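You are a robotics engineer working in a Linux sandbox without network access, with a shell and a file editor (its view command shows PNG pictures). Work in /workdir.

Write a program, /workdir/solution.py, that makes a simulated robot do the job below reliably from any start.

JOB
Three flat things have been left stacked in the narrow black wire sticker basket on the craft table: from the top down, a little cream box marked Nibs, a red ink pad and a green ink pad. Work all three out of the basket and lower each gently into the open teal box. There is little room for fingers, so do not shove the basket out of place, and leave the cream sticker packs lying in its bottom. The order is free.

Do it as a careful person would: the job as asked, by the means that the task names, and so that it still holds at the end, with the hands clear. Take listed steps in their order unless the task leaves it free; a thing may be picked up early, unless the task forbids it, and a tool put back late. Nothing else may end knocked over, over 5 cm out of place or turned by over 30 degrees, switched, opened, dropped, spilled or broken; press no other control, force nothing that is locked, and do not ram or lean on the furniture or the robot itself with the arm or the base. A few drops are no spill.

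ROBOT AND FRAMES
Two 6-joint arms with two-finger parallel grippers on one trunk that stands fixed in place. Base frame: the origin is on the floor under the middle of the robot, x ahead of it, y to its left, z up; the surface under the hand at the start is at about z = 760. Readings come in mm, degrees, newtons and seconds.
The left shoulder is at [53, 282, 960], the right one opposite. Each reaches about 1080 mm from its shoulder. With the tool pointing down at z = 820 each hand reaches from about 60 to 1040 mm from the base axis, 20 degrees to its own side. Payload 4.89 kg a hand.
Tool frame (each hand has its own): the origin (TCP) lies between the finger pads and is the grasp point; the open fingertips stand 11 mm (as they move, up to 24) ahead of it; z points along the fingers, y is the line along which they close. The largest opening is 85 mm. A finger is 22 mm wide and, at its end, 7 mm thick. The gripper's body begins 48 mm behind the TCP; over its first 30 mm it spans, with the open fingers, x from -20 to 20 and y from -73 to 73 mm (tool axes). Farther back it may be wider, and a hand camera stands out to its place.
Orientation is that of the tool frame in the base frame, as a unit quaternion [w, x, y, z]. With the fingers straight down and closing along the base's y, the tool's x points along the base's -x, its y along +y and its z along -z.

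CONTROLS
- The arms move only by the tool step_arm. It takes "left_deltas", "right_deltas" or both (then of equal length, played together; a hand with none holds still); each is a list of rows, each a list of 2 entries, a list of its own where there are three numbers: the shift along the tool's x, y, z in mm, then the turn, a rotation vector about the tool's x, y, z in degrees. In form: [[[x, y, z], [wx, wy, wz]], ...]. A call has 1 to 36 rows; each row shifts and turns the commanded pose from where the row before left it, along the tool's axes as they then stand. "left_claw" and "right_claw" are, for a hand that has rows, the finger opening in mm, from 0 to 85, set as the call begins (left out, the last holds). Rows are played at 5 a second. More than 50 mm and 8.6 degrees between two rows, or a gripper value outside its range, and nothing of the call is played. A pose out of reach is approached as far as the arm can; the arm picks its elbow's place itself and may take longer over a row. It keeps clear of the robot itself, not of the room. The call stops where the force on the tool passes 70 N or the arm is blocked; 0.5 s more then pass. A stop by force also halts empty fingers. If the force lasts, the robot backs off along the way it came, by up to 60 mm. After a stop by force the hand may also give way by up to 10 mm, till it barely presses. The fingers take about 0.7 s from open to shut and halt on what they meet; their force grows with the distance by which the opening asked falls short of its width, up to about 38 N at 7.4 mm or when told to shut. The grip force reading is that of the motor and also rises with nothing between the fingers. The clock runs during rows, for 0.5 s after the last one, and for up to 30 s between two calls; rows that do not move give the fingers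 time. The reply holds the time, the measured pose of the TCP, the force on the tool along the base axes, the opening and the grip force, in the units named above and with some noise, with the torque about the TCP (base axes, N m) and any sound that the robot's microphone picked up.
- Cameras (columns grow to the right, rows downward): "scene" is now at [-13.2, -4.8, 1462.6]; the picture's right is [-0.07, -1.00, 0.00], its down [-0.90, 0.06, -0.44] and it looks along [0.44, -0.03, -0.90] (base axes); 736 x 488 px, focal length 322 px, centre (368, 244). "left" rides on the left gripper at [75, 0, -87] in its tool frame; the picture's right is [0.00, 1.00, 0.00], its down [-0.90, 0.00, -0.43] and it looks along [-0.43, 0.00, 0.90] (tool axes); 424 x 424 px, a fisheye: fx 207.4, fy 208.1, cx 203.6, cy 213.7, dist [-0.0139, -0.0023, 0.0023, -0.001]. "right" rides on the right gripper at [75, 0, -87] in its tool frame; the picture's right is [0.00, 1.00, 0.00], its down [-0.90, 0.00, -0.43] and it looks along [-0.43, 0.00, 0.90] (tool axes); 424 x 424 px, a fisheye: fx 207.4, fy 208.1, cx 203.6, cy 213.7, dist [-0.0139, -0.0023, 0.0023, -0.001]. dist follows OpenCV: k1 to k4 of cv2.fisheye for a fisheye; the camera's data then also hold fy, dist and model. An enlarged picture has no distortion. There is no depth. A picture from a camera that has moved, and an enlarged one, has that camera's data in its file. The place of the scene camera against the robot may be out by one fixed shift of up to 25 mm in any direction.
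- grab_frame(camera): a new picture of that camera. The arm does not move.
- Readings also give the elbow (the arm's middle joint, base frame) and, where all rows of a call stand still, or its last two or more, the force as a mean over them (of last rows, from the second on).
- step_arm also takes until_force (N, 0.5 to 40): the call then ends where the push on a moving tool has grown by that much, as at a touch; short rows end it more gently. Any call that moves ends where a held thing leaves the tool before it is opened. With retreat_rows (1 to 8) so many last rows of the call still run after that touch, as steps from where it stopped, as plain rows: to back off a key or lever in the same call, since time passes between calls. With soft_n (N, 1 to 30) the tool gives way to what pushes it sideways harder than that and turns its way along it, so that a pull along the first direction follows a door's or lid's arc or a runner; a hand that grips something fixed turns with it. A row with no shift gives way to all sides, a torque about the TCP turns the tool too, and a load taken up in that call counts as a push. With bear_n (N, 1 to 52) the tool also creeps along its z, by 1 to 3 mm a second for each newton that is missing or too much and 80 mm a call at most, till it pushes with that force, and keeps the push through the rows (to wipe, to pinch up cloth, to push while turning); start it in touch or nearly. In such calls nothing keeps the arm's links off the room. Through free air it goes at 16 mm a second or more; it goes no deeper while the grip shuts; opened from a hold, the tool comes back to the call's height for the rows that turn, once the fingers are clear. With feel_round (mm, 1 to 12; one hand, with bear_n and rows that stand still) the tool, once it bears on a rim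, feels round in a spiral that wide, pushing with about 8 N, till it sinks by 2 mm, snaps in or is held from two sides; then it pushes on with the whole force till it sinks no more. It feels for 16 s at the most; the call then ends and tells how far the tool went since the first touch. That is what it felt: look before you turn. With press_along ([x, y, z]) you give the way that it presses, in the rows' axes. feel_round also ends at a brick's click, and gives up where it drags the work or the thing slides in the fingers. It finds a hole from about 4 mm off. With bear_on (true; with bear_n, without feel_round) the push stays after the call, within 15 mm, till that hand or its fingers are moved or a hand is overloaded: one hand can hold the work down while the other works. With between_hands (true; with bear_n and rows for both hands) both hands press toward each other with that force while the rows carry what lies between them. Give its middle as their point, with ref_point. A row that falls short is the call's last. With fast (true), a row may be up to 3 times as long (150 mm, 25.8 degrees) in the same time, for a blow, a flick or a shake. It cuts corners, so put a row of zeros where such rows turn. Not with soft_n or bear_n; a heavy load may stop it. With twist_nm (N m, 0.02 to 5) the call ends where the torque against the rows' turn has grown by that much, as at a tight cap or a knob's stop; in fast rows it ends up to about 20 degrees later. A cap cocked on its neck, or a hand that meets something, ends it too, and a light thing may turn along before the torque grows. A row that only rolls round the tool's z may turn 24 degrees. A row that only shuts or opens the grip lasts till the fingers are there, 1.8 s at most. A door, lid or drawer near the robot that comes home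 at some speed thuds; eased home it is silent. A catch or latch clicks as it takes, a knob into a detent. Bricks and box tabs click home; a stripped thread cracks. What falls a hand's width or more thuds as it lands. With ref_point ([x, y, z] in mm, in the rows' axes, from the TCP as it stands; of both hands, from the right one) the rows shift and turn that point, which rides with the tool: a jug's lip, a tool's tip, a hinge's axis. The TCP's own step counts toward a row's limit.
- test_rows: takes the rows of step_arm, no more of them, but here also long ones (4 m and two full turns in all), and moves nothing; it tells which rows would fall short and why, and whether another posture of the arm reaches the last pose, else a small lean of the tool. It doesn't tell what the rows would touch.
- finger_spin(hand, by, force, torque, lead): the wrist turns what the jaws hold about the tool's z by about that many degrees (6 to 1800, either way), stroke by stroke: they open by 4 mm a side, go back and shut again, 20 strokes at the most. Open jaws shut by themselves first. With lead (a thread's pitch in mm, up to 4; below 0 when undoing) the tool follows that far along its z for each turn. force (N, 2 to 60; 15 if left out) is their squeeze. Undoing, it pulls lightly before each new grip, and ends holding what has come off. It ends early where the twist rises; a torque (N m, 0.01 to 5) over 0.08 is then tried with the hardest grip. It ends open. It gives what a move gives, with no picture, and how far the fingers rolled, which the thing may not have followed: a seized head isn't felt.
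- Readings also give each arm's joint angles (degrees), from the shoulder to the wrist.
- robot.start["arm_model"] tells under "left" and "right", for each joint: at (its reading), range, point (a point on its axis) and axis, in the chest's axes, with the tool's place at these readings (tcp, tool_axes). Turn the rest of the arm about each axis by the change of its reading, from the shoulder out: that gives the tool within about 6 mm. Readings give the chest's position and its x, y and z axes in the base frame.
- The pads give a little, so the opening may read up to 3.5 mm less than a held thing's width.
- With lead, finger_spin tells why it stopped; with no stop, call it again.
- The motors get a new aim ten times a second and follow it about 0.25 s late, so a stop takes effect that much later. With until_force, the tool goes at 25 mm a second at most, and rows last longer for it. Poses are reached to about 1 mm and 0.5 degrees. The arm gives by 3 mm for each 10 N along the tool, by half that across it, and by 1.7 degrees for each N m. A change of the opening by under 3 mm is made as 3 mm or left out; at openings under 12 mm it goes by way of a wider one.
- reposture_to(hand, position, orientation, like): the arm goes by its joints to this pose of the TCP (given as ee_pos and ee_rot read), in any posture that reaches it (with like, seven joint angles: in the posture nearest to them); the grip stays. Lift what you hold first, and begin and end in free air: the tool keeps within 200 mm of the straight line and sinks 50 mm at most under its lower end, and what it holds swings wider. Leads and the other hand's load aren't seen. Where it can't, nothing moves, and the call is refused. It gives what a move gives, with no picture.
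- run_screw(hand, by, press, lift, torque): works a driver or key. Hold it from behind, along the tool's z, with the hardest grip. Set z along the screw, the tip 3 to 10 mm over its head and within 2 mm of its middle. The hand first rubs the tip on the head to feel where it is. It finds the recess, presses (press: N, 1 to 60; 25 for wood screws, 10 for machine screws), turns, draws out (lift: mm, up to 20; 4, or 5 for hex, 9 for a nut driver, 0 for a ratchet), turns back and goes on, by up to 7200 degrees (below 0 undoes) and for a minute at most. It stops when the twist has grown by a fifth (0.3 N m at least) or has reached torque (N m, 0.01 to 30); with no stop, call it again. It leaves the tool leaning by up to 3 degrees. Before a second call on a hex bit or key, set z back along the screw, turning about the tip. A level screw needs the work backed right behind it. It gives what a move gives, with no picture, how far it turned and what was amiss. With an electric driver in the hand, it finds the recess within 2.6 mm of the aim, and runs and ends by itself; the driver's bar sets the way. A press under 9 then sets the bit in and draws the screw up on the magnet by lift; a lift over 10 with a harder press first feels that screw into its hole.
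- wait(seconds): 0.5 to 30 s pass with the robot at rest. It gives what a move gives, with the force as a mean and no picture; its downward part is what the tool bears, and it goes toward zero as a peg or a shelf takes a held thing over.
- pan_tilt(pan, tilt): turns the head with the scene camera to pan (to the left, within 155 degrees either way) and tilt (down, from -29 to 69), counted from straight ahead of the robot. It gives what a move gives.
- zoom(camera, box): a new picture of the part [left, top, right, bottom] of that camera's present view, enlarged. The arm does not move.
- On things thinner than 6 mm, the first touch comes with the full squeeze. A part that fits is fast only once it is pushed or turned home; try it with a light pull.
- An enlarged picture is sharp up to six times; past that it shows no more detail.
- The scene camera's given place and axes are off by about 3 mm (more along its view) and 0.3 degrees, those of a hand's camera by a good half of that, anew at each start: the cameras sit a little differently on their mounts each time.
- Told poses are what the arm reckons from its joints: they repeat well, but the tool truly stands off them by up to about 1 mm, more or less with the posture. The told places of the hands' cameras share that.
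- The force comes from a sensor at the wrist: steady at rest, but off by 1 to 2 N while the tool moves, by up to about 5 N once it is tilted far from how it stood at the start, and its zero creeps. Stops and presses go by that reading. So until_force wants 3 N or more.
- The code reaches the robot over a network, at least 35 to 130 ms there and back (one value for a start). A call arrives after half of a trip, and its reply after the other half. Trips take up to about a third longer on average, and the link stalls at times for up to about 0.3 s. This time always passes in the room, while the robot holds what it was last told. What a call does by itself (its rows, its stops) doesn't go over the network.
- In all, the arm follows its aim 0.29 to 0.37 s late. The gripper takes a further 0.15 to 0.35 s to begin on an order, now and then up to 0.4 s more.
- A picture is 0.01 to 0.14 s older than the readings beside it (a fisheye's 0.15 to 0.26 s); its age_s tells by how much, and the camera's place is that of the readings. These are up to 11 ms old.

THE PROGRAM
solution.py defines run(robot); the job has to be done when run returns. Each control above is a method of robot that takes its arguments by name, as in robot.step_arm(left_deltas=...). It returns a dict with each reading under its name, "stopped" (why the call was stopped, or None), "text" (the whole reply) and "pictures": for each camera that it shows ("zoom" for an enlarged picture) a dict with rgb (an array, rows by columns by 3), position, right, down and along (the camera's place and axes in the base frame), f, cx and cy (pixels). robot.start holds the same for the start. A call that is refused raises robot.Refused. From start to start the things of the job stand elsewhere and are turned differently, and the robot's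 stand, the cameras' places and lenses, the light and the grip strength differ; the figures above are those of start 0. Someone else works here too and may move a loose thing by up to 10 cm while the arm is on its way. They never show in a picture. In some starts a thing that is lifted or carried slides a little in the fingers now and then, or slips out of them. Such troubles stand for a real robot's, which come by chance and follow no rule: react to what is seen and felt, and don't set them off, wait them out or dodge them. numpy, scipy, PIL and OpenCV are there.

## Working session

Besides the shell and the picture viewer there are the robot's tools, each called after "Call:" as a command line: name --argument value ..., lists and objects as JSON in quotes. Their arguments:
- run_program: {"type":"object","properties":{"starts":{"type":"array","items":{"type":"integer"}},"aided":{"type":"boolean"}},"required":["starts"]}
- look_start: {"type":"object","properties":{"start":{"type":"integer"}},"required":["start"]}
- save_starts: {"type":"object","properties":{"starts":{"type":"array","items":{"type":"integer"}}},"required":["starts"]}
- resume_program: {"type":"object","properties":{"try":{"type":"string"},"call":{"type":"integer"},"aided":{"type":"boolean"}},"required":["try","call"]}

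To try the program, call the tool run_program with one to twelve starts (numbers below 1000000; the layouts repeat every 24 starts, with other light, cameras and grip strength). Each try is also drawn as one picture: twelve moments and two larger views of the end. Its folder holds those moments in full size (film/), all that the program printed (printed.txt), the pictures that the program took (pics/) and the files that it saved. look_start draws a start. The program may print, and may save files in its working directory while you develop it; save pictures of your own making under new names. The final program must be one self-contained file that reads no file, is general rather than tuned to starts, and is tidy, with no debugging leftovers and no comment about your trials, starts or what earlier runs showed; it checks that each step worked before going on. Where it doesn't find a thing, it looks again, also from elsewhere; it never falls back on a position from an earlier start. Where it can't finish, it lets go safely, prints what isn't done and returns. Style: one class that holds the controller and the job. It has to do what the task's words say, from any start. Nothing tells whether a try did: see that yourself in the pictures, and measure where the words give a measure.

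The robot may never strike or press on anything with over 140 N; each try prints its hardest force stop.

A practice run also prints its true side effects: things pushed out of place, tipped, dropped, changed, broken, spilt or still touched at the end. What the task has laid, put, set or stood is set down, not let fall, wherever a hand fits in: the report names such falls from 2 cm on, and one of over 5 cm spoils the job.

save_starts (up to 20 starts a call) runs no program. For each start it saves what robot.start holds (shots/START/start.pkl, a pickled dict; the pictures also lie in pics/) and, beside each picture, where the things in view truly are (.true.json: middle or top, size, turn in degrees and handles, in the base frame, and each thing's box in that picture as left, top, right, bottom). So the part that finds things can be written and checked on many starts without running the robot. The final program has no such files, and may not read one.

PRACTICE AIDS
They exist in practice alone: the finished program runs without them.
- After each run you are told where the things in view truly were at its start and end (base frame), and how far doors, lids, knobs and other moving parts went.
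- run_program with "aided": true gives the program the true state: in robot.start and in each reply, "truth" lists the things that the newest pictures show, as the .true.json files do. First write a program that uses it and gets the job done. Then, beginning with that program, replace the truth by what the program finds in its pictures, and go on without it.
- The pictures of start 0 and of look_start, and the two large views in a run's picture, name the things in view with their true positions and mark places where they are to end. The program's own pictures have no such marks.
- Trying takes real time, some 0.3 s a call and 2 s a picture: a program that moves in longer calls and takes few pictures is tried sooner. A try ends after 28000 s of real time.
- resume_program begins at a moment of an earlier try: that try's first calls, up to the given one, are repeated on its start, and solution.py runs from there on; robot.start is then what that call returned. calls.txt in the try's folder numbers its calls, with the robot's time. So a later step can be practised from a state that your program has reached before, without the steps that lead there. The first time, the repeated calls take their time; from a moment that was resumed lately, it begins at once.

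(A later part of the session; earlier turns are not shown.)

```bash
cd /workdir; sed -n 1,420p job.py
```

```text
"""Work the Nibs box and two ink pads out of the wire basket and lower them into the teal box.

Lengths are in mm and angles in degrees, in the base frame. The left hand does the job. A hand's "frame" has its
z from the fingertips to the wrist, its y along the travel of the jaws and the hand camera on its -x side.
"""
from collections import namedtuple
from contextlib import suppress
from itertools import product

import cv2
import numpy as np
from scipy.ndimage import binary_fill_holes
from scipy.optimize import minimize
from scipy.spatial.transform import Rotation

Block = namedtuple("Block", "centre axes size")
Grip = namedtuple("Grip", "spot frame width opening depth", defaults=(0,))

NIBS, RED, GREEN, BOX, BASKET = "Nibs box", "red ink pad", "green ink pad", "teal box", "wire basket"
PRINT = "print on the Nibs box"
THINGS = (NIBS, RED, GREEN)
SIZE = {NIBS: (50, 70, 16), PRINT: (50, 70, 16), RED: (100, 72, 15), GREEN: (100, 72, 15),
        BOX: (170, 170, 80), BASKET: (193, 133, 68)}
PAD_ROUNDING = (1, 1, 1.5)  # how far a pad's visible outline lies inside its bounding block
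WALL = {BOX: (1.5, 0), BASKET: (0, 10)}  # inset of the wall's middle at the rim, and taper to the foot
BASKET_CELLS = (8, 5)  # meshes along a long and a short side
BOX_FLOOR = 4
TABLE = 760
HUE = {RED: (358, 14, 0.28), GREEN: (138, 24, 0.14), BOX: (186, 19, 0.22)}  # hue, spread, least saturation
ENOUGH = {PRINT: 0.73, NIBS: 0.45, RED: 0.4, GREEN: 0.4, BOX: 0.4, BASKET: 0.05}  # least score of a true match
HALF_HIDDEN = 0.6  # the share of it that is asked where the hand or its load is in the way

# The print on the Nibs box, in cells of 2 mm.
LABEL = (
    " ...    .  ## .#+              ",
    " +##   +#. ++ .#+              ",
    " +##+  +#.    .#+ ..     ..    ",
    " +###  +#. ## .##+##+  .####.  ",
    " +#.#+ +#. ## .##. +#. #+  ++  ",
    " +# +#.+#. ## .##  .#+ ##+.    ",
    " +#  #++#. ##  #+  .#+ .####+  ",
    " +#  .###. ##  ##  .#+    .##  ",
    " +#   ###. ##  ##. +#. #+  +#  ",
    " .+   .##. ##  ##+##+  +####.  ",
    "                  ..     ..    ",
    "                               ",
    "                               ",
    "                         . .   ",
    "   .+#..                 +.+   ",
    "     +  + + +++.+. +.+++ +.+   ",
    "     +  + +.+  +.+ +++.# +.+   ",
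    "     +  + +.+  + ++.+... +.+   ",
    "     +  +.+.+  + ++ .+.+ +.+   ",
    "     .   .            .        ",
    "                               ",
    "                               ",
)

# The fingertips' reach ahead of the TCP by opening, and a finger's thickness by height above its tip.
TIP_REACH = ((0, 20.5, 40.5, 50.5, 60.5, 72.4, 76.4, 80.5, 85.3), (24.1, 24.4, 22.7, 21, 18.8, 15.7, 14.3, 12.8, 11))
FINGER = ((3, 33, 40, 48), (8, 13, 20, 31))
WIDE_OPEN, FEELER = 85, 20
MOST_YAW, MOST_LEAN = 112, 40
DRAWING_LEAN = {BOX: 30, BASKET: 12}
LOOK_HEIGHT, TRAVEL_HEIGHT = TABLE + 170, TABLE + 340
UP = np.array([0.0, 0.0, 1.0])
TO_TOOL = np.array([-1, 1, -1])


class Unpacker:
    """Finds the things in the cameras' pictures and moves them one by one, top first."""

    def __init__(self, robot):
        self.robot = robot
        self.state = robot.start
        self.aim = {}
        self.camera_shift = np.zeros(3)
        self.table = TABLE
        self.seen = {}
        self.packed = []
        self.bumps = []
        self.grip = None

    # ---------------------------------------------------------------- geometry

    @staticmethod
    def spin(vector):
        return Rotation.from_rotvec(vector, degrees=True).as_matrix()

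    def turn(self, yaw):
        return self.spin(yaw * UP)

    @staticmethod
    def heading(direction):
        return np.degrees(np.arctan2(direction[1], direction[0]))

    @staticmethod
    def slant(axes):
        """The smallest turn, as a rotation vector, that would bring the third axis plumb."""
        axis = np.cross(axes[:, 2] * np.copysign(1, axes[2, 2]), UP)
        return axis / (np.linalg.norm(axis) + 1e-9) * np.degrees(np.arccos(min(abs(axes[2, 2]), 1)))

    @staticmethod
    def top(block):
        return block.centre[2] + np.abs(block.axes[2]) @ block.size / 2

    def bottom(self, block):
        return 2 * block.centre[2] - self.top(block)

    @staticmethod
    def at(spot, height):
        return np.array([spot[0], spot[1], height], float)

    @staticmethod
    def beyond(block, points):
        """How far points lie outside a block, along each of its axes."""
        return np.abs((points - block.centre) @ block.axes) - block.size / 2

    @staticmethod
    def fill(block):
        """Points all through a block."""
        return (np.indices((11, 11, 2)).reshape(3, -1).T / (10, 10, 1) - 0.5) * block.size @ block.axes.T + block.centre

    @staticmethod
    def tip_reach(opening):
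        return np.interp(opening, *TIP_REACH)

    def inside(self, name, holder):
        return bool(np.all(self.beyond(self.seen[holder], self.seen[name].centre) < 0))

    def set_table(self, height):
        self.table = height
        for name in WALL:
            self.seen[name] = self.standing(self.seen[name])

    def standing(self, block):
        return block._replace(centre=self.at(block.centre, self.table + block.size[2] / 2))

    def skyline(self, without=None):
        return max(self.top(block) for name, block in self.seen.items() if name != without)

    def work_area(self, margins):
        """The corners of the stretch of table that holds the basket and the box, widened by (low, high) margins."""
        centres = [self.seen[name].centre[:2] for name in WALL]
        return np.min(centres, axis=0) - margins[0], np.max(centres, axis=0) + margins[1]

    # ------------------------------------------------------------------ motion

    def pose(self, hand="left"):
        """Position and frame of a hand: those last commanded, unless it was halted on its way there."""
        return self.aim.get(hand) or self.reading(hand)

    def reading(self, hand="left"):
        w, x, y, z = self.state[hand + "_ee_rot"]
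        return np.array(self.state[hand + "_ee_pos"], float), Rotation.from_quat([x, y, z, w]).as_matrix() * TO_TOOL

    def rows(self, start, frame, goal, goal_frame, step):
        """Rows from one pose to another. A wide turn goes by way of straight ahead, so as not to wind up the wrist."""
        turn = self.heading(goal_frame[:, 0]) - self.heading(frame[:, 0])
        if abs(turn) > 130:
            halfway = (start + goal) / 2, self.turn(turn / 2) @ frame
            return self.rows(start, frame, *halfway, step) + self.rows(*halfway, goal, goal_frame, step)
        spin = Rotation.from_matrix(frame.T @ goal_frame).as_rotvec(degrees=True)
        distance = np.linalg.norm(goal - start)
        rolling = distance + np.linalg.norm(spin[:2]) < 1e-3
        count = int(max(distance / step, np.linalg.norm(spin) / (20 if rolling else 8))) + 1
        shifts = [(goal - start) @ frame @ self.spin(spin * row / count) for row in range(count)]
        return [np.round(np.array([shift, spin]) * TO_TOOL / count, 3).tolist() for shift in shifts]

    def play(self, stops, hand="left", claw=None, **options):
        """Take the hand through (position, frame, mm a row) stops. Returns why it was halted, or None."""
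        pose, rows = self.pose(hand), []
        for position, frame, step in stops:
            rows += self.rows(*pose, position, frame, step)
            pose = position, frame
        if claw is not None:
            options[hand + "_claw"] = float(claw)
        self.aim.pop(hand, None)
        for first in range(0, len(rows), 36):
            self.state = self.robot.step_arm(**{hand + "_deltas": rows[first:first + 36]}, **options)
            if self.state["stopped"]:
                return self.state["stopped"]
        position, frame = self.reading(hand)
        if np.linalg.norm(position - pose[0]) < 4 and np.abs(frame - pose[1]).max() < 0.05:
            self.aim[hand] = pose
        return None

    def move(self, goal, frame=None, claw=None):
        """Move through free air, and make sure that the hand got there."""
        frame = self.pose()[1] if frame is None else frame
        for _ in range(2):
            halted = self.play([(goal, frame, 40)], claw=claw)
            if halted:
                raise RuntimeError(halted)
            if "left" in self.aim:
                return
        raise RuntimeError("the hand does not get to where it should go")

    def rise(self, height):
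        if self.pose()[0][2] < height - 3:
            self.move(self.at(self.pose()[0], height))

    def creep(self, goal, force, step=5):
        """Go slowly toward a point. Returns whether the hand met something on the way."""
        return bool(self.play([(goal, self.pose()[1], step)], until_force=force))

    def set_opening(self, opening):
        self.state = self.robot.step_arm(left_deltas=[[[0, 0, 0], [0, 0, 0]]] * 3, left_claw=float(opening))

    def holding(self):
        """Whether the thing is between the fingers; a slack grip is given time to close on it or on nothing."""
        if self.state["left_grip_force"] < 10:
            self.state = self.robot.wait(seconds=1)
        return abs(self.state["left_opening"] - self.grip.width) < 4

    # ------------------------------------------------------------------ vision

    def picture(self):
        pic = dict(self.robot.grab_frame(camera="left")["pictures"]["left"])
        pic["position"] = pic["position"] + self.reading()[1] @ self.camera_shift
        return pic

    @staticmethod
    def sample(pic, image, points):
        """The image's values where the picture shows these points."""
        rays = points - pic["position"]
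        x, y, z = rays @ pic["right"], rays @ pic["down"], rays @ pic["along"]
        if pic.get("model") == "fisheye":
            radius = np.hypot(x, y) + 1e-9
            angle = np.arctan2(radius, z)
            scale = angle * np.polyval([*pic["dist"][::-1], 1], angle * angle) / radius
        else:
            scale = 1 / np.maximum(z, 1e-3)
        cols, rows = pic["cx"] + pic["f"] * x * scale, pic["cy"] + pic.get("fy", pic["f"]) * y * scale
        return cv2.remap(image, *(np.atleast_2d(c).astype(np.float32) for c in (cols, rows)), cv2.INTER_LINEAR)

    @staticmethod
    def likeness(rgb, name):
        """Per pixel, how much it has the thing's colour or, for print and wire, is a thin dark line."""
        high, low = rgb.max(2), rgb.min(2)
        if name in (PRINT, BASKET):
            ground = cv2.morphologyEx(high, cv2.MORPH_CLOSE, np.ones((15, 15), np.uint8))
            return (ground - high) / (ground + 20)
        white = rgb[(high > np.percentile(high, 75)) & (high < 252) & (low > 0.8 * high)]
        white = np.median(white, axis=0) if len(white) > 100 else np.full(3, 200, np.float32)
        rgb = cv2.GaussianBlur(rgb, (0, 0), 0.6) * white.mean() / white
        hue, saturation, value = cv2.split(cv2.cvtColor(rgb, cv2.COLOR_RGB2HSV))
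        if name == NIBS:
            yellow = ((rgb[..., 0] + rgb[..., 1]) / 2 - rgb[..., 2]) / (value + 1)
            cream = np.clip((yellow - 0.008) / 0.02, 0, 1) * (saturation < 0.11) * (value > 0.35 * white.mean())
            teal = Unpacker.likeness(rgb, BOX) & (saturation > 0.3)
            return np.maximum(cream, binary_fill_holes(teal) & (saturation < 0.25) & (value > 0.25 * white.mean()))
        middle, spread, least = HUE[name]
        return (np.abs((hue - middle + 180) % 360 - 180) < spread) & (saturation > least) & (saturation * value > 9)

    def evidence(self, pic, name, blur):
        """A picture's likeness to a thing, smoothed over so many pixels."""
        if name not in pic:
            pic[name] = self.likeness(pic["rgb"].astype(np.float32), name).astype(np.float32)
        if (name, blur) not in pic:
            pic[name, blur] = cv2.GaussianBlur(pic[name], (0, 0), blur)
        return pic[name, blur]

    @staticmethod
    def pixel_size(pic, point):
        return np.linalg.norm(pic["position"] - point) / pic["f"]

    @staticmethod
    def corners(name, level):
        """The corners of the basket's or the box's wall in its own frame, from rim (level 0) to foot (level 1)."""
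        half, (inset, taper) = np.array(SIZE[name]) / 2, WALL[name]
        plan = np.array([(1, 1), (-1, 1), (-1, -1), (1, -1), (1, 1)]) * (half[:2] - inset - taper * level)
        return np.c_[plan, np.full(5, half[2] * (1 - 2 * level))]

    def lines(self, name, block, eye):
        """The ends of the basket's wires, or of the edges that make a solid's outline, in its own frame."""
        if name == BASKET:
            rings = np.array([self.corners(name, level) for level in (0, 1, 0.5)])
            return np.array([ring[side:side + 2] for ring in rings for side in range(4)]
                            + [upright for side, cells in enumerate(BASKET_CELLS * 2)
                               for upright in np.linspace(rings[:2, side], rings[:2, side + 1], cells, endpoint=False)])
        half, edges = block.size / 2 - (PAD_ROUNDING if name in (RED, GREEN) else 0), []
        for (k, i, j), a, b in product(((0, 1, 2), (1, 0, 2), (2, 0, 1)), (-1, 1), (-1, 1)):
            if (a * eye[i] > half[i]) != (b * eye[j] > half[j]):
                edges.append(np.zeros((2, 3)))
                edges[-1][:, [k, i, j]] = (-1, a, b), (1, a, b)
        return np.array(edges) * half

    def probe(self, name, block, eye, gap):
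        """Points in the block's own frame, weighted by whether evidence is to be expected there or not."""
        if name == PRINT:
            ink = np.array([[" .+#".index(c) for c in row] for row in LABEL], np.float32)
            ink = cv2.GaussianBlur(ink, (0, 0), gap / 4)
            cells = 2.0 * np.indices(ink.shape).reshape(2, -1).T - np.array(ink.shape) + 1
            return np.c_[cells, np.full(len(cells), block.size[2] / 2)], ink.ravel() - ink.mean()
        eye = block.axes.T @ (eye - block.centre)
        starts, ends = self.lines(name, block, eye).transpose(1, 0, 2)
        normals = np.cross(ends - starts, starts - eye)
        lengths = np.linalg.norm(normals, axis=1)
        outward = normals * (gap * np.sign(np.sum(normals * starts, axis=1)) / lengths)[:, None]
        points = starts + np.linspace(0.06, 0.94, 40)[:, None, None] * (ends - starts)
        offsets, signs = ((0, -2, 2), (1, -0.5, -0.5)) if name == BASKET else ((-1, 1), (1, -1))
        weights = np.outer(signs, np.tile(lengths, 40)) / lengths.sum() / 40
        return np.array([points + offset * outward for offset in offsets]).reshape(-1, 3), weights.ravel()

    def scorer(self, pics, name, block, pixels):
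        """A function that tells how well the pictures agree with a pose close to the block's."""
        views = [(pic, self.evidence(pic, name, pixels / 2),
                  *self.probe(name, block, pic["position"], pixels * self.pixel_size(pic, block.centre))) for pic in pics]

        def score(pose):
            total = 0
            for pic, image, points, weights in views:
                found = self.sample(pic, image, points @ pose.axes.T + pose.centre)[0]
                norm = np.linalg.norm(found - found.mean()) * np.linalg.norm(weights) + 1e-6 if name == PRINT else 1
                total += found @ weights / norm
            return total / len(views)
        return score

    def fit(self, pics, name, block, free="xyzw", scales=None):
        """Fit a pose to pictures, coarse to fine; x, y, z are shifts and u, v, w turns. Returns score and pose."""
        def moved(start, values):
            change = np.zeros(6)
            change[["xyzuvw".index(c) for c in free]] = values
            return Block(start.centre + change[:3], self.spin(change[3:]) @ start.axes, start.size)

        for pixels in scales or ((2.5, 1.5) if name in (PRINT, BASKET) else (5, 3, 1.5)):
            score = self.scorer(pics, name, block, pixels)
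            simplex = np.vstack([np.zeros(len(free)), pixels * np.eye(len(free))])
            best = minimize(lambda values: -score(moved(block, values)), simplex[0], method="Nelder-Mead",
                            options={"initial_simplex": simplex, "xatol": 0.1 * pixels, "fatol": 1e-3})
            block = moved(block, best.x)
        return score(block), block

    def level_guesses(self, pic, name, around, reach, tops):
        """The likeliest level poses of a thing near a spot, with its top at one of the given heights."""
        size = np.array(SIZE[name], float)
        cell, gap, yaws = {PRINT: (2, 4, range(0, 360, 10)), BOX: (4, 8, range(0, 90, 6)),
                           BASKET: (2.5, 2.5, range(0, 180, 3))}.get(name, (2.5, 5, range(0, 180, 9)))
        margin = int((np.hypot(*size[:2]) / 2 + 2 * gap) / cell) + 2
        span = int(reach / cell) + margin
        grid = (np.moveaxis(np.indices((2 * span + 1,) * 2), 0, -1) - span) * cell + np.asarray(around)[:2]
        points, weights = self.probe(name, Block(np.zeros(3), np.eye(3), size), 1e6 * UP, gap)
        uppermost = points[:, 2] > points[:, 2].max() - 1
        points, weights = points[uppermost], weights[uppermost]
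        blur = gap / (4 if name == PRINT else 2) / self.pixel_size(pic, self.at(around, np.mean(tops)))
        image = self.evidence(pic, name, blur)
        plans = [self.sample(pic, image, np.dstack([grid, np.full(grid.shape[:2], top)])) for top in tops]
        peaks = []
        for yaw in yaws:
            stencil, area = np.zeros((2, 2 * margin + 1, 2 * margin + 1), np.float32)
            cells = tuple(np.rint((points @ self.turn(yaw).T)[:, :2] / cell).astype(int).T + margin)
            np.add.at(stencil, cells, weights)
            np.add.at(area, cells, 1 / len(weights))
            for top, plan in zip(tops, plans):
                scores = cv2.matchTemplate(plan, stencil, cv2.TM_CCORR)
                if name == PRINT:
                    mean, square = (cv2.matchTemplate(p, area, cv2.TM_CCORR) for p in (plan, plan * plan))
                    scores /= np.sqrt(np.abs(square - mean * mean) + 1e-3)
                for _ in range(8 if name == BASKET else 3):
                    _, score, _, (col, row) = cv2.minMaxLoc(scores)
                    cv2.circle(scores, (col, row), 5, -1, -1)
                    peaks.append((score, self.at(grid[row + margin, col + margin], top - size[2] / 2), yaw))
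        chosen = []
        for _, centre, yaw in sorted(peaks, key=lambda peak: -peak[0]):
            if len(chosen) < 30 and all(np.linalg.norm((centre - other.centre)[:2]) > 10 for other in chosen):
                chosen.append(Block(centre, self.turn(yaw), size))
        return self.shortlist([pic], name, chosen, 2.5 if name in (PRINT, BASKET) else 5)

    def shortlist(self, pics, name, blocks, pixels):
        return sorted(blocks, key=lambda block: -self.scorer(pics, name, block, pixels)(block))[:5]

    def tumbled_guesses(self, pics, name, around, reach):
        """The likeliest poses at any slant, tried where the pictures agree on a patch of the thing's colour."""
        steps = np.arange(-reach, reach, 6.0)
        grid = np.stack(np.meshgrid(steps + around[0], steps + around[1], np.arange(5, 110, 6) + self.table), -1)
        grid = grid.reshape(len(steps), -1, 3)
        votes = sum(np.sqrt(self.sample(pic, self.evidence(pic, name, 12), grid)) for pic in pics)
        attitudes = [self.turn(towards) @ self.spin((0, tilt, 0)) @ self.turn(yaw) for tilt, towards, yaw
                     in product((20, 45, 70, 90), range(0, 360, 20), (0, 45, 90, 135))]
        guesses = []
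        for _ in range(3):
            seed = grid[np.unravel_index(votes.argmax(), votes.shape)]
            votes[np.linalg.norm((grid - seed)[..., :2], axis=2) < 30] = 0
            blocks = [Block(seed, axes, np.array(SIZE[name], float)) for axes in attitudes]
            guesses += self.shortlist(pics, name, blocks, 8)
        return guesses

    def plausible(self, block):
        """Whether a thing could have come to lie there: not sunk in the table, nor afloat, nor far off."""
        low, high = self.work_area(((130, 130), (130, 130)))
        near = np.all((low < block.centre[:2]) & (block.centre[:2] < high))
        return near and -14 < self.bottom(block) - self.table < SIZE[BOX][2] + 10

    def find_thing(self, pics, name, around, reach):
        """The pose of one of the three things as several pictures show it, or None."""
        tops = self.table + np.arange(15, 100, 14)
        for cue in (PRINT, NIBS) if name == NIBS else (name,):
            guesses = [self.fit(pics[:1], cue, guess)[1] for guess in self.level_guesses(pics[0], cue, around, reach, tops)]
            level = max((self.fit(pics, cue, guess) for guess in guesses), key=lambda fit: fit[0])
            fits = [level, self.fit(pics, cue, level[1], "xyzuvw")]
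            if cue != PRINT and fits[1][0] < 0.7:
                rough = [self.fit(pics, cue, guess, "xyzuvw", (8, 5))
                         for guess in self.tumbled_guesses(pics, cue, around, reach)]
                fits += [self.fit(pics, cue, block, "xyzuvw") for _, block in sorted(rough, key=lambda fit: -fit[0])[:4]]
            score, block = max((fit for fit in fits if self.plausible(fit[1])), key=lambda fit: fit[0], default=(0, None))
            if score > ENOUGH[cue]:
                slant = self.slant(block.axes)
                if np.linalg.norm(slant) < 6:
                    block = self.fit(pics, cue, block._replace(axes=self.spin(slant) @ block.axes), scales=(1.5,))[1]
                return block, cue
        return None, None

    def find_holder(self, pic, name, around, reach, free="xyw"):
        """The pose of the basket or the box as one picture shows it, or None."""
        tops = self.table + SIZE[name][2] + np.array((-6, 0, 6) if "z" in free else (0,))
        fits = [self.fit([pic], name, guess, free) for guess in self.level_guesses(pic, name, around, reach, tops)]
        if name == BASKET and name not in self.seen:
            fits = [fit for fit in fits if self.shows_pads(pic, fit[1])]
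        score, block = max(fits, key=lambda fit: fit[0], default=(0, None))
```

```bash
cd /workdir; sed -n 420,900p job.py
```

```text
        score, block = max(fits, key=lambda fit: fit[0], default=(0, None))
        return block if score > ENOUGH[name] * (HALF_HIDDEN if self.grip else 1) else None

    def shows_pads(self, pic, basket):
        points = self.fill(Block(basket.centre + 15 * UP, basket.axes, np.array([100, 60, 0])))
        return sum(self.sample(pic, self.evidence(pic, name, 0.5), points).mean() for name in (RED, GREEN)) > 0.1

    # ----------------------------------------------------------------- looking

    def look(self, spot, height=LOOK_HEIGHT, yaw=0):
        """A picture with the open hand over a spot."""
        self.rise(min(height, LOOK_HEIGHT))
        self.move(self.at(spot, height), self.turn(yaw), WIDE_OPEN)
        return self.picture()

    def views(self, spot, height):
        """Pictures of a spot from three sides; the hand stays about the basket and the box, where the air is free."""
        low, high = self.work_area(((120, 60), (50, 120)))
        return [self.look(np.clip(spot[:2] + offset, low, high), height) for offset in ((50, 0), (0, -65), (0, 65))]

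    def overviews(self):
        """Pictures of the table: by the head, then by the hand from high up, then by the turned head."""
        self.rise(TRAVEL_HEIGHT)
        yield dict(self.robot.grab_frame(camera="scene")["pictures"]["scene"])
        for spot in ((450, 250), (450, 0), (650, 150)):
            yield self.look(spot, TRAVEL_HEIGHT + 100)
        for pan, tilt in ((25, 55), (-25, 55), (0, 40)):
            self.state = self.robot.pan_tilt(pan=pan, tilt=tilt)
            yield dict(self.robot.grab_frame(camera="scene")["pictures"]["scene"])

    def survey(self, *names):
        """Find the basket or the box from afar and confirm each from above."""
        missing = list(names)
        for overview in self.overviews():
            for name in tuple(missing):
                block = self.find_holder(overview, name, (550, 0), 500)
                if block is not None:
                    block = self.find_holder(self.look(block.centre, TRAVEL_HEIGHT), name, block.centre, 150)
                if block is not None:
                    self.note_holder(name, block)
                    missing.remove(name)
            if not missing:
                return
        raise RuntimeError(f"the {missing[0]} is not to be seen")

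    def calibrate(self):
        """Measure the hand camera's sideways mounting error: it changes sign when the hand is turned round."""
        for _ in range(3):
            centre = self.seen[BASKET].centre
            pics = [self.look(centre + (0, 40 * side, 0), yaw=90 * side) for side in (1, -1)]
            first, second = (self.find_holder(pic, BASKET, centre, 120, "xyzw") for pic in pics)
            if first and second and np.linalg.norm(first.centre - second.centre) < 16:
                middle = (first.centre + second.centre) / 2
                self.camera_shift += self.reading()[1].T @ self.at(middle - second.centre, 0)
                self.seen[BASKET] = second._replace(centre=middle)
                self.set_table(self.bottom(self.seen[BASKET]))
                return
            self.survey(BASKET)

    def note_holder(self, name, block):
        """Take down where the basket or the box stands; what is packed has moved with the box."""
        for thing in self.packed if name == BOX else ():
            shift = self.at(block.centre - self.seen[BOX].centre, 0)
            self.seen[thing] = self.seen[thing]._replace(centre=self.seen[thing].centre + shift)
        self.seen[name] = self.standing(block)

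    def update(self, pic, name):
        """Bring the pose of the basket or the box up to date. Returns whether the picture shows it."""
        block = self.find_holder(pic, name, self.seen[name].centre, 130)
        if block is not None:
            self.note_holder(name, block)
        return block is not None

    def locate(self, name, spot):
        """Look for a thing at a spot, then all about the basket and the box. Returns the cue that showed it."""
        self.seen.pop(name, None)
        basket, box = self.seen[BASKET].centre, self.seen[BOX].centre
        for place, height in ((spot, LOOK_HEIGHT), ((basket + box) / 2, LOOK_HEIGHT + 40), (basket, LOOK_HEIGHT + 40),
                              (box, LOOK_HEIGHT + 40), ((basket + box) / 2, TRAVEL_HEIGHT)):
            pics = self.views(place, height)
            block, cue = self.find_thing(pics, name, place, 0.8 * (height - TABLE))
            if block is not None and (height > LOOK_HEIGHT or np.linalg.norm((block.centre - place)[:2]) > 30):
                pics = self.views(block.centre, LOOK_HEIGHT)
                block, cue = self.find_thing(pics, name, block.centre, 60)
            if block is not None:
                for holder in WALL:
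                    if np.linalg.norm(self.seen[holder].centre - block.centre) < 200:
                        self.update(pics[0], holder)
                self.seen[name] = block
                return cue
        return None

    # ---------------------------------------------------------------- planning

    def walls(self):
        """Points on the walls of the basket and the box."""
        points = []
        for name, level in product(WALL, np.linspace(0, 1, 6)):
            corners = self.corners(name, level) @ self.seen[name].axes.T + self.seen[name].centre
            points.append(np.linspace(corners[:-1], corners[1:], 40).reshape(-1, 3))
        return np.vstack(points)

    def others(self, name):
        """Points in the other things, as they were last seen."""
        return np.vstack([np.zeros((0, 3))] + [self.fill(self.seen[other]) for other in THINGS
                                               if other != name and other in self.seen])

    def clearance(self, points, grip):
        """The least room between points and a hand that has come in along its own axis."""
        x, y, height = ((points - grip.spot) @ grip.frame).T
        rise = height + self.tip_reach(grip.opening)
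        span = grip.opening / 2 + np.interp(rise, *FINGER) + np.interp(rise, (48, 88), (0, max(35 - grip.opening / 2, 0)))
        fingers = np.maximum.reduce([np.abs(x) - np.interp(rise, (28, 40), (11, 20)), np.abs(y) - span, -rise])
        camera = np.maximum.reduce([np.abs(x + 60) - 45, np.abs(y) - 30, 69 - height])
        return min(fingers.min(), camera.min()) - 1.5

    def grips(self, name):
        """Ways to take a thing between two opposite faces, each with a cost for how awkward and insecure it is."""
        block = self.seen[name]
        ground = self.bottom(block) - (0 if name == GREEN or not self.inside(name, BASKET) else 1.2)
        for across, side, pitch in product(np.flatnonzero(block.size < WIDE_OPEN - 8), (-1, 1), range(-30, 31, 15)):
            width, jaws = block.size[across], side * block.axes[:, across]
            if abs(jaws[2]) > np.sin(np.radians(MOST_LEAN)):
                continue
            ahead = np.cross(jaws, UP) / np.linalg.norm(jaws[:2])
            frame = np.c_[ahead, jaws, np.cross(ahead, jaws)] @ self.spin((0, pitch, 0))
            yaw, lean = self.heading(ahead), np.linalg.norm(self.slant(frame))
            if abs(yaw) > MOST_YAW or lean > MOST_LEAN or frame[0, 2] > 0.3:
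                continue
            askew = np.linalg.norm(self.slant(frame.T @ block.axes))
            slides = [np.linspace(-0.3, 0.3, 7) * length if k != across and length > 20 else (0,)
                      for k, length in enumerate(block.size)]
            for slide, wish in product(product(*slides), (16, 9, 4)):
                point = block.centre + block.axes @ slide
                depth = min(wish, (point[2] - ground - np.abs(frame[2, :2]) @ (11, width / 2)) / frame[2, 2])
                spot = point + (self.tip_reach(width) - depth) * frame[:, 2]
                if depth > 2.5 and ((self.fill(block) - spot) @ frame[:, 2]).max() < 40:
                    cost = (np.linalg.norm((point - block.centre)[:2]) / 20 + abs(yaw) / 120 + lean / 40 + askew / 25
                            - min(depth, 10) - 0.5 * (across == 1))
                    yield cost, Grip(spot, frame, width, width, depth)

    def plan_grip(self, name, shift=0):
        """The merit of the best grip that leaves the fingers room, and that grip or None, were the thing shifted so."""
        walls, others = np.vstack([self.walls(), *self.bumps]) - shift, self.others(name)
        walls = np.vstack([walls[np.linalg.norm((walls - self.seen[name].centre)[:, :2], axis=1) < 200], -UP])
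        best, choice = -20, None
        for (cost, grip), spare in product(sorted(self.grips(name), key=lambda option: option[0]), (10, 7, 4)):
            if 4 - cost > best:
                grip = grip._replace(opening=grip.width + spare)
                room = min(self.clearance(walls, grip), spare / 2, 4)
                if room > 0.5 and room - cost > best:
                    merit = room - cost - 10 * (len(others) and self.clearance(others, grip) < 1)
                    best, choice = (merit, grip) if merit > best else (best, choice)
        return best, choice

    def plan_shift(self, name, holder):
        """The shift within a holder that would best give the fingers room; failing that, the shift to its middle."""
        block, home = self.seen[name], self.seen[holder]
        options = []
        for place in product(range(-30, 31, 10), repeat=2):
            shift = self.at(home.centre + home.axes @ (*place, 0) - block.centre, 0)
            if not any(place) or self.beyond(home, self.fill(block) + shift)[:, :2].max() < -4:
                options.append((self.plan_grip(name, shift)[0] - np.hypot(*place) / 40 - np.hypot(*shift[:2]) / 50, shift))
        return max(options, key=lambda option: option[0])[1]

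    def carried(self, name, grip):
        """The held thing's pose when the hand has this pose."""
        block, turn = self.seen[name], grip.frame @ self.grip.frame.T
        return Block(grip.spot + turn @ (block.centre - self.grip.spot), turn @ block.axes, block.size)

    def plan_rest(self, name):
        """The hand's pose that lays the held thing in the box, level and well borne, with room for the fingers.

        The thing is to travel end first: if it slips out on the way, it can then be taken by the same two faces.
        """
        box, walls, others = self.seen[BOX], self.walls(), self.others(name)
        points = np.vstack([walls, others])
        points = points[self.beyond(box, points)[:, :2].max(1) < 5]
        slant = self.slant(self.grip.frame.T @ self.seen[name].axes)
        course = self.heading(box.centre - self.seen[BASKET].centre)
        leans = {min(lean, np.linalg.norm(slant)) for lean in range(0, MOST_LEAN, 12)}
        options = []
        for lean, yaw, shift in product(leans, range(-105, 106, 15), product(range(-40, 41, 20), repeat=2)):
            frame = self.turn(yaw) @ self.spin(slant * lean / (np.linalg.norm(slant) + 1e-9))
            thing = self.carried(name, self.grip._replace(spot=np.zeros(3), frame=frame))
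            centre = self.at(box.centre + box.axes @ (*shift, 0), 0)
            thing, spot = thing._replace(centre=centre), centre - thing.centre
            body = self.fill(thing)
            margin = -self.beyond(box, body)[:, :2].max() - 3
            if margin < 6 or frame[0, 2] > 0.1 or frame[1, 2] < -0.2:
                continue
            body = np.vstack([centre, body[::6]])
            below = np.linalg.norm(body[:, None, :2] - others[:, :2], axis=2) < 7
            ground = np.where(below, others[:, 2], 0).max(1, initial=self.bottom(box) + BOX_FLOOR)
            rest = Grip(spot + (ground - body[:, 2]).max() * UP, frame, self.grip.width, self.grip.width + 9)
            cost = ((ground.max() - ground[0]) / 2 + (ground.max() - ground.mean()) / 2 + np.hypot(*shift) / 10
                    + (np.linalg.norm(slant) - lean) / 4 + 3 * max(3 - self.clearance(points, rest), 0)
                    + abs((yaw - course + 90) % 180 - 90) / 15 + abs(yaw - self.heading(self.grip.frame[:, 0])) / 200)
            options.append((cost, rest))
        return min(options, key=lambda option: option[0])[1]

    # ---------------------------------------------------------------- handling

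    def touch(self, name):
        """Bring the nearly shut fingers down on a thing's middle. Returns the height at which they met it."""
        block, walls, reach = self.seen[name], self.walls(), self.tip_reach(FEELER)
        frame = max((self.turn(yaw) for yaw in (0, -30, 30, -60, 60, -90)),
                    key=lambda frame: min(self.clearance(walls, Grip(block.centre + reach * UP, frame, 0, FEELER)), 5))
        self.rise(LOOK_HEIGHT)
        self.move(self.at(block.centre, LOOK_HEIGHT), frame, FEELER)
        self.move(self.at(block.centre, self.skyline() + reach + 12))
        if not self.creep(block.centre + (reach - 2) * UP, force=3, step=3):
            raise RuntimeError("the fingers felt nothing where it was seen")
        return self.reading()[0][2] - reach

    def feel_height(self, name):
        """Correct a level thing's height by touch, so that it, and it alone, can be gripped deeply."""
        block = self.seen[name]
        error = self.touch(name) - self.top(block)
        self.seen[name] = block._replace(centre=block.centre + error * UP)
        return error

    def nudge(self, name):
        """Press lightly on a thing and draw it a little away from the nearest wall."""
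        block, walls = self.seen[name], self.walls()
        gaps = np.linalg.norm(np.maximum(self.beyond(block, walls), 0), axis=1)
        away = self.at(block.centre - walls[gaps < gaps.min() + 8].mean(0), 0)
        self.touch(name)
        position, frame = self.pose()
        self.play([(position, frame, 1)] * 4 + [(position + 14 * away / np.linalg.norm(away), frame, 2)], bear_n=8)
        self.aim.clear()

    def draw(self, name, holder):
        """Draw a thing off a holder's wall with one fingertip, while the other finger keeps that wall in place."""
        block, axes, walls = self.seen[name], self.seen[holder].axes, self.walls()
        shifts = self.plan_shift(name, holder) @ axes
        axis = np.argmax(np.abs(shifts))
        inward, length = axes[:, axis] * np.copysign(1, shifts[axis]), abs(shifts[axis])
        side = np.copysign(1, inward[1])
        frame = self.spin(np.cross(UP, inward) * DRAWING_LEAN[holder]) @ self.turn(self.heading(side * inward) - 90)

        def pressing(point, opening):
            return Grip(point - frame @ (0, side * (opening / 2 + 7), -self.tip_reach(opening)), frame, 0, opening)

        face = block.axes[:, np.argmax(np.abs(block.axes[2]))]
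        uphill = inward - UP * (inward @ face) / face[2]
        height, extent = (np.min(block.size / 2 / (np.abs(way @ block.axes) + 1e-9)) for way in (UP, uphill))
        starts = (pressing(block.centre + height * UP + along * uphill, opening)
                  for along, opening in product(np.arange(10 - extent, extent, 6), range(70, 12, -2)))
        start = next((start for start in starts if self.clearance(walls, start) > 0), None)
        if start is None:
            raise RuntimeError("there is no room for the fingers")
        self.approach(start)
        if not self.creep(start.spot - 12 * frame[:, 2], force=4):
            raise RuntimeError("the fingers felt nothing where it was seen")
        point = self.reading()[0] - pressing(np.zeros(3), start.opening).spot - 1.5 * UP
        for distance in np.linspace(0, length, int(length / 8) + 2):
            opening = min(start.opening + distance / frame[2, 2], WIDE_OPEN)
            if self.play([(pressing(point + distance * inward, opening).spot, frame, 10)], claw=opening):
                break
        self.play([(self.pose()[0] + 30 * frame[:, 2], frame, 15)])

    def loosen(self, name):
        """Make room for the fingers about a thing."""
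        holder = next((holder for holder in WALL if self.inside(name, holder)), None)
        self.bumps.clear()
        if holder:
            self.draw(name, holder)
        else:
            self.nudge(name)

    def approach(self, grip):
        """Bring the hand over everything into line with a grip."""
        height = self.skyline() + 30 + self.tip_reach(grip.opening) + abs(grip.frame[2, 1]) * grip.opening / 2
        self.rise(height)
        self.move(grip.spot + grip.frame[:, 2] * (height - grip.spot[2]) / grip.frame[2, 2], grip.frame)
        self.set_opening(grip.opening)

    def pick(self, name, cue, grip):
        """Take hold of a thing, after a last look at whether it is still there."""
        self.approach(grip)
        score, now = self.fit([self.picture()], cue, self.seen[name], "xyw")
        if score < HALF_HIDDEN * ENOUGH[cue] or np.linalg.norm(now.centre - self.seen[name].centre) > 8:
            raise RuntimeError("it is no longer where it was")
        if self.creep(grip.spot, force=5) and np.linalg.norm(self.reading()[0] - grip.spot) > max(grip.depth / 3, 2.5):
            tips = np.array([[0, side * (grip.opening / 2 + 4), 2 - self.tip_reach(grip.opening)] for side in (-1, 1)])
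            self.bumps.append(self.reading()[0] + tips @ grip.frame.T)
            raise RuntimeError("a finger met something on the way down")
        self.grip = grip._replace(spot=self.reading()[0])
        self.set_opening(0)
        if not self.holding():
            self.set_opening(grip.opening)
            raise RuntimeError("the fingers did not close on it")
        self.bumps.clear()

    def convey(self, stops):
        """Move with a thing in the fingers."""
        halted = self.play(stops)
        if halted or not self.holding():
            raise RuntimeError("the hand met something" if halted and self.holding() else "it slipped from the fingers")

    def carry(self, name):
        """Lift the held thing just over the rims, take it across and lower it until it rests in the box."""
        rest = self.plan_rest(name)
        hang = max(grip.spot[2] - self.bottom(self.carried(name, grip)) for grip in (self.grip, rest))
        height = self.skyline(without=name) + max(hang, self.tip_reach(rest.width)) + 16
        lifted = self.at(self.grip.spot, height)
        stops = [(lifted, self.grip.frame, 20), (lifted, rest.frame, 20)]
        for _ in range(4):
            before = self.seen[BOX].centre
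            self.convey(stops + [(self.at(rest.spot, height), rest.frame, 45)])
            if not self.update(self.picture(), BOX):
                self.put_back()
                self.survey(BOX)
                raise RuntimeError("the box is not where it was")
            if np.linalg.norm(self.seen[BOX].centre - before) < 5:
                break
            rest, stops = self.plan_rest(name), []
        self.convey([(rest.spot + 28 * UP, rest.frame, 30)])
        if not self.lower(rest.spot):
            raise RuntimeError("it did not come to rest in the box" if self.holding() else "it slipped from the fingers")
        self.grip = None
        self.set_opening(rest.opening)

    def lower(self, spot):
        """Lower the held thing; a touch that comes early has to be felt twice. Returns whether it is borne."""
        heights = [np.inf, self.pose()[0][2]]
        while heights[-1] > spot[2] + 6 and heights[-2] - heights[-1] > 3:
            if not self.creep(spot - 45 * UP, force=3.5) or not self.holding():
                return False
            heights.append(self.reading()[0][2])
        return True

    def put_back(self):
        """Return whatever is still in the fingers to where it was taken, and get the hand clear."""
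        if self.grip and self.holding():
            self.rise(LOOK_HEIGHT)
            self.move(self.at(self.grip.spot, LOOK_HEIGHT), self.grip.frame)
            self.lower(self.grip.spot)
            self.set_opening(self.grip.opening)
        self.grip = None
        self.rise(LOOK_HEIGHT)

    # ----------------------------------------------------------------- the job

    def covered(self, name):
        """Whether another thing that has yet to be packed lies on this one."""
        block = self.seen[name]
        return any(other.centre[2] > block.centre[2] + 8 and self.beyond(block, self.fill(other))[:, :2].max(1).min() < -5
                   for other in (self.seen[other] for other in THINGS if other in self.seen and other not in self.packed))

    def transfer(self, name, insist):
        """Get one thing into the box, starting afresh from what is seen whenever a step fails.

        A thing that has slipped into the box is taken up again and laid down, if the fingers find room.
        """
        spot, laid = self.seen.get(name, self.seen[BASKET]).centre, False
        for attempts_left in range(8, -1, -1):
            try:
                cue = self.locate(name, spot)
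                if cue is None or not attempts_left or self.covered(name) or laid and self.inside(name, BOX):
                    break
                laid = False
                error = self.feel_height(name) if np.linalg.norm(self.slant(self.seen[name].axes)) < 1 else 0
                _, grip = self.plan_grip(name)
                if grip is not None:
                    self.pick(name, cue, grip)
                    if cue == PRINT:
                        self.camera_shift += error * UP
                        self.set_table(self.table + error)
                    self.carry(name)
                    laid = True
                elif insist or self.inside(name, BOX):
                    self.loosen(name)
                else:
                    break
            except RuntimeError as trouble:
                print(f"{name}: {trouble}; looking again")
                self.put_back()
            spot = self.pose()[0]
        if name in self.seen and self.inside(name, BOX):
            self.packed.append(name)

    def park_right_hand(self):
        position, frame = self.pose("right")
        height = max(position[2], TABLE + 490)
        self.play([(self.at(position, height), frame, 40), (np.array([650, -450, height]), frame, 40)], hand="right")

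    def run(self):
        try:
            self.park_right_hand()
            self.survey(BOX, BASKET)
            self.calibrate()
            for attempt, name in product(range(4), THINGS):
                if name not in self.packed:
                    self.transfer(name, insist=attempt > 0)
            self.rise(LOOK_HEIGHT + 80)
        except (RuntimeError, self.robot.Refused) as trouble:
            print(f"Stopping: {trouble}")
            with suppress(RuntimeError, self.robot.Refused):
                self.put_back()
        missing = [name for name in THINGS if name not in self.packed]
        print("Not in the teal box: " + ", ".join(missing) if missing else "All three things lie in the teal box.")


def run(robot):
    Unpacker(robot).run()
```

```bash
cd /workdir; cp job.py solution.py; python -c "import solution"; awk 'length>120' job.py | wc -l; python -m pyflakes job.py 2>&1 | head
```

```text
9
python3.13: No module named pyflakes
```

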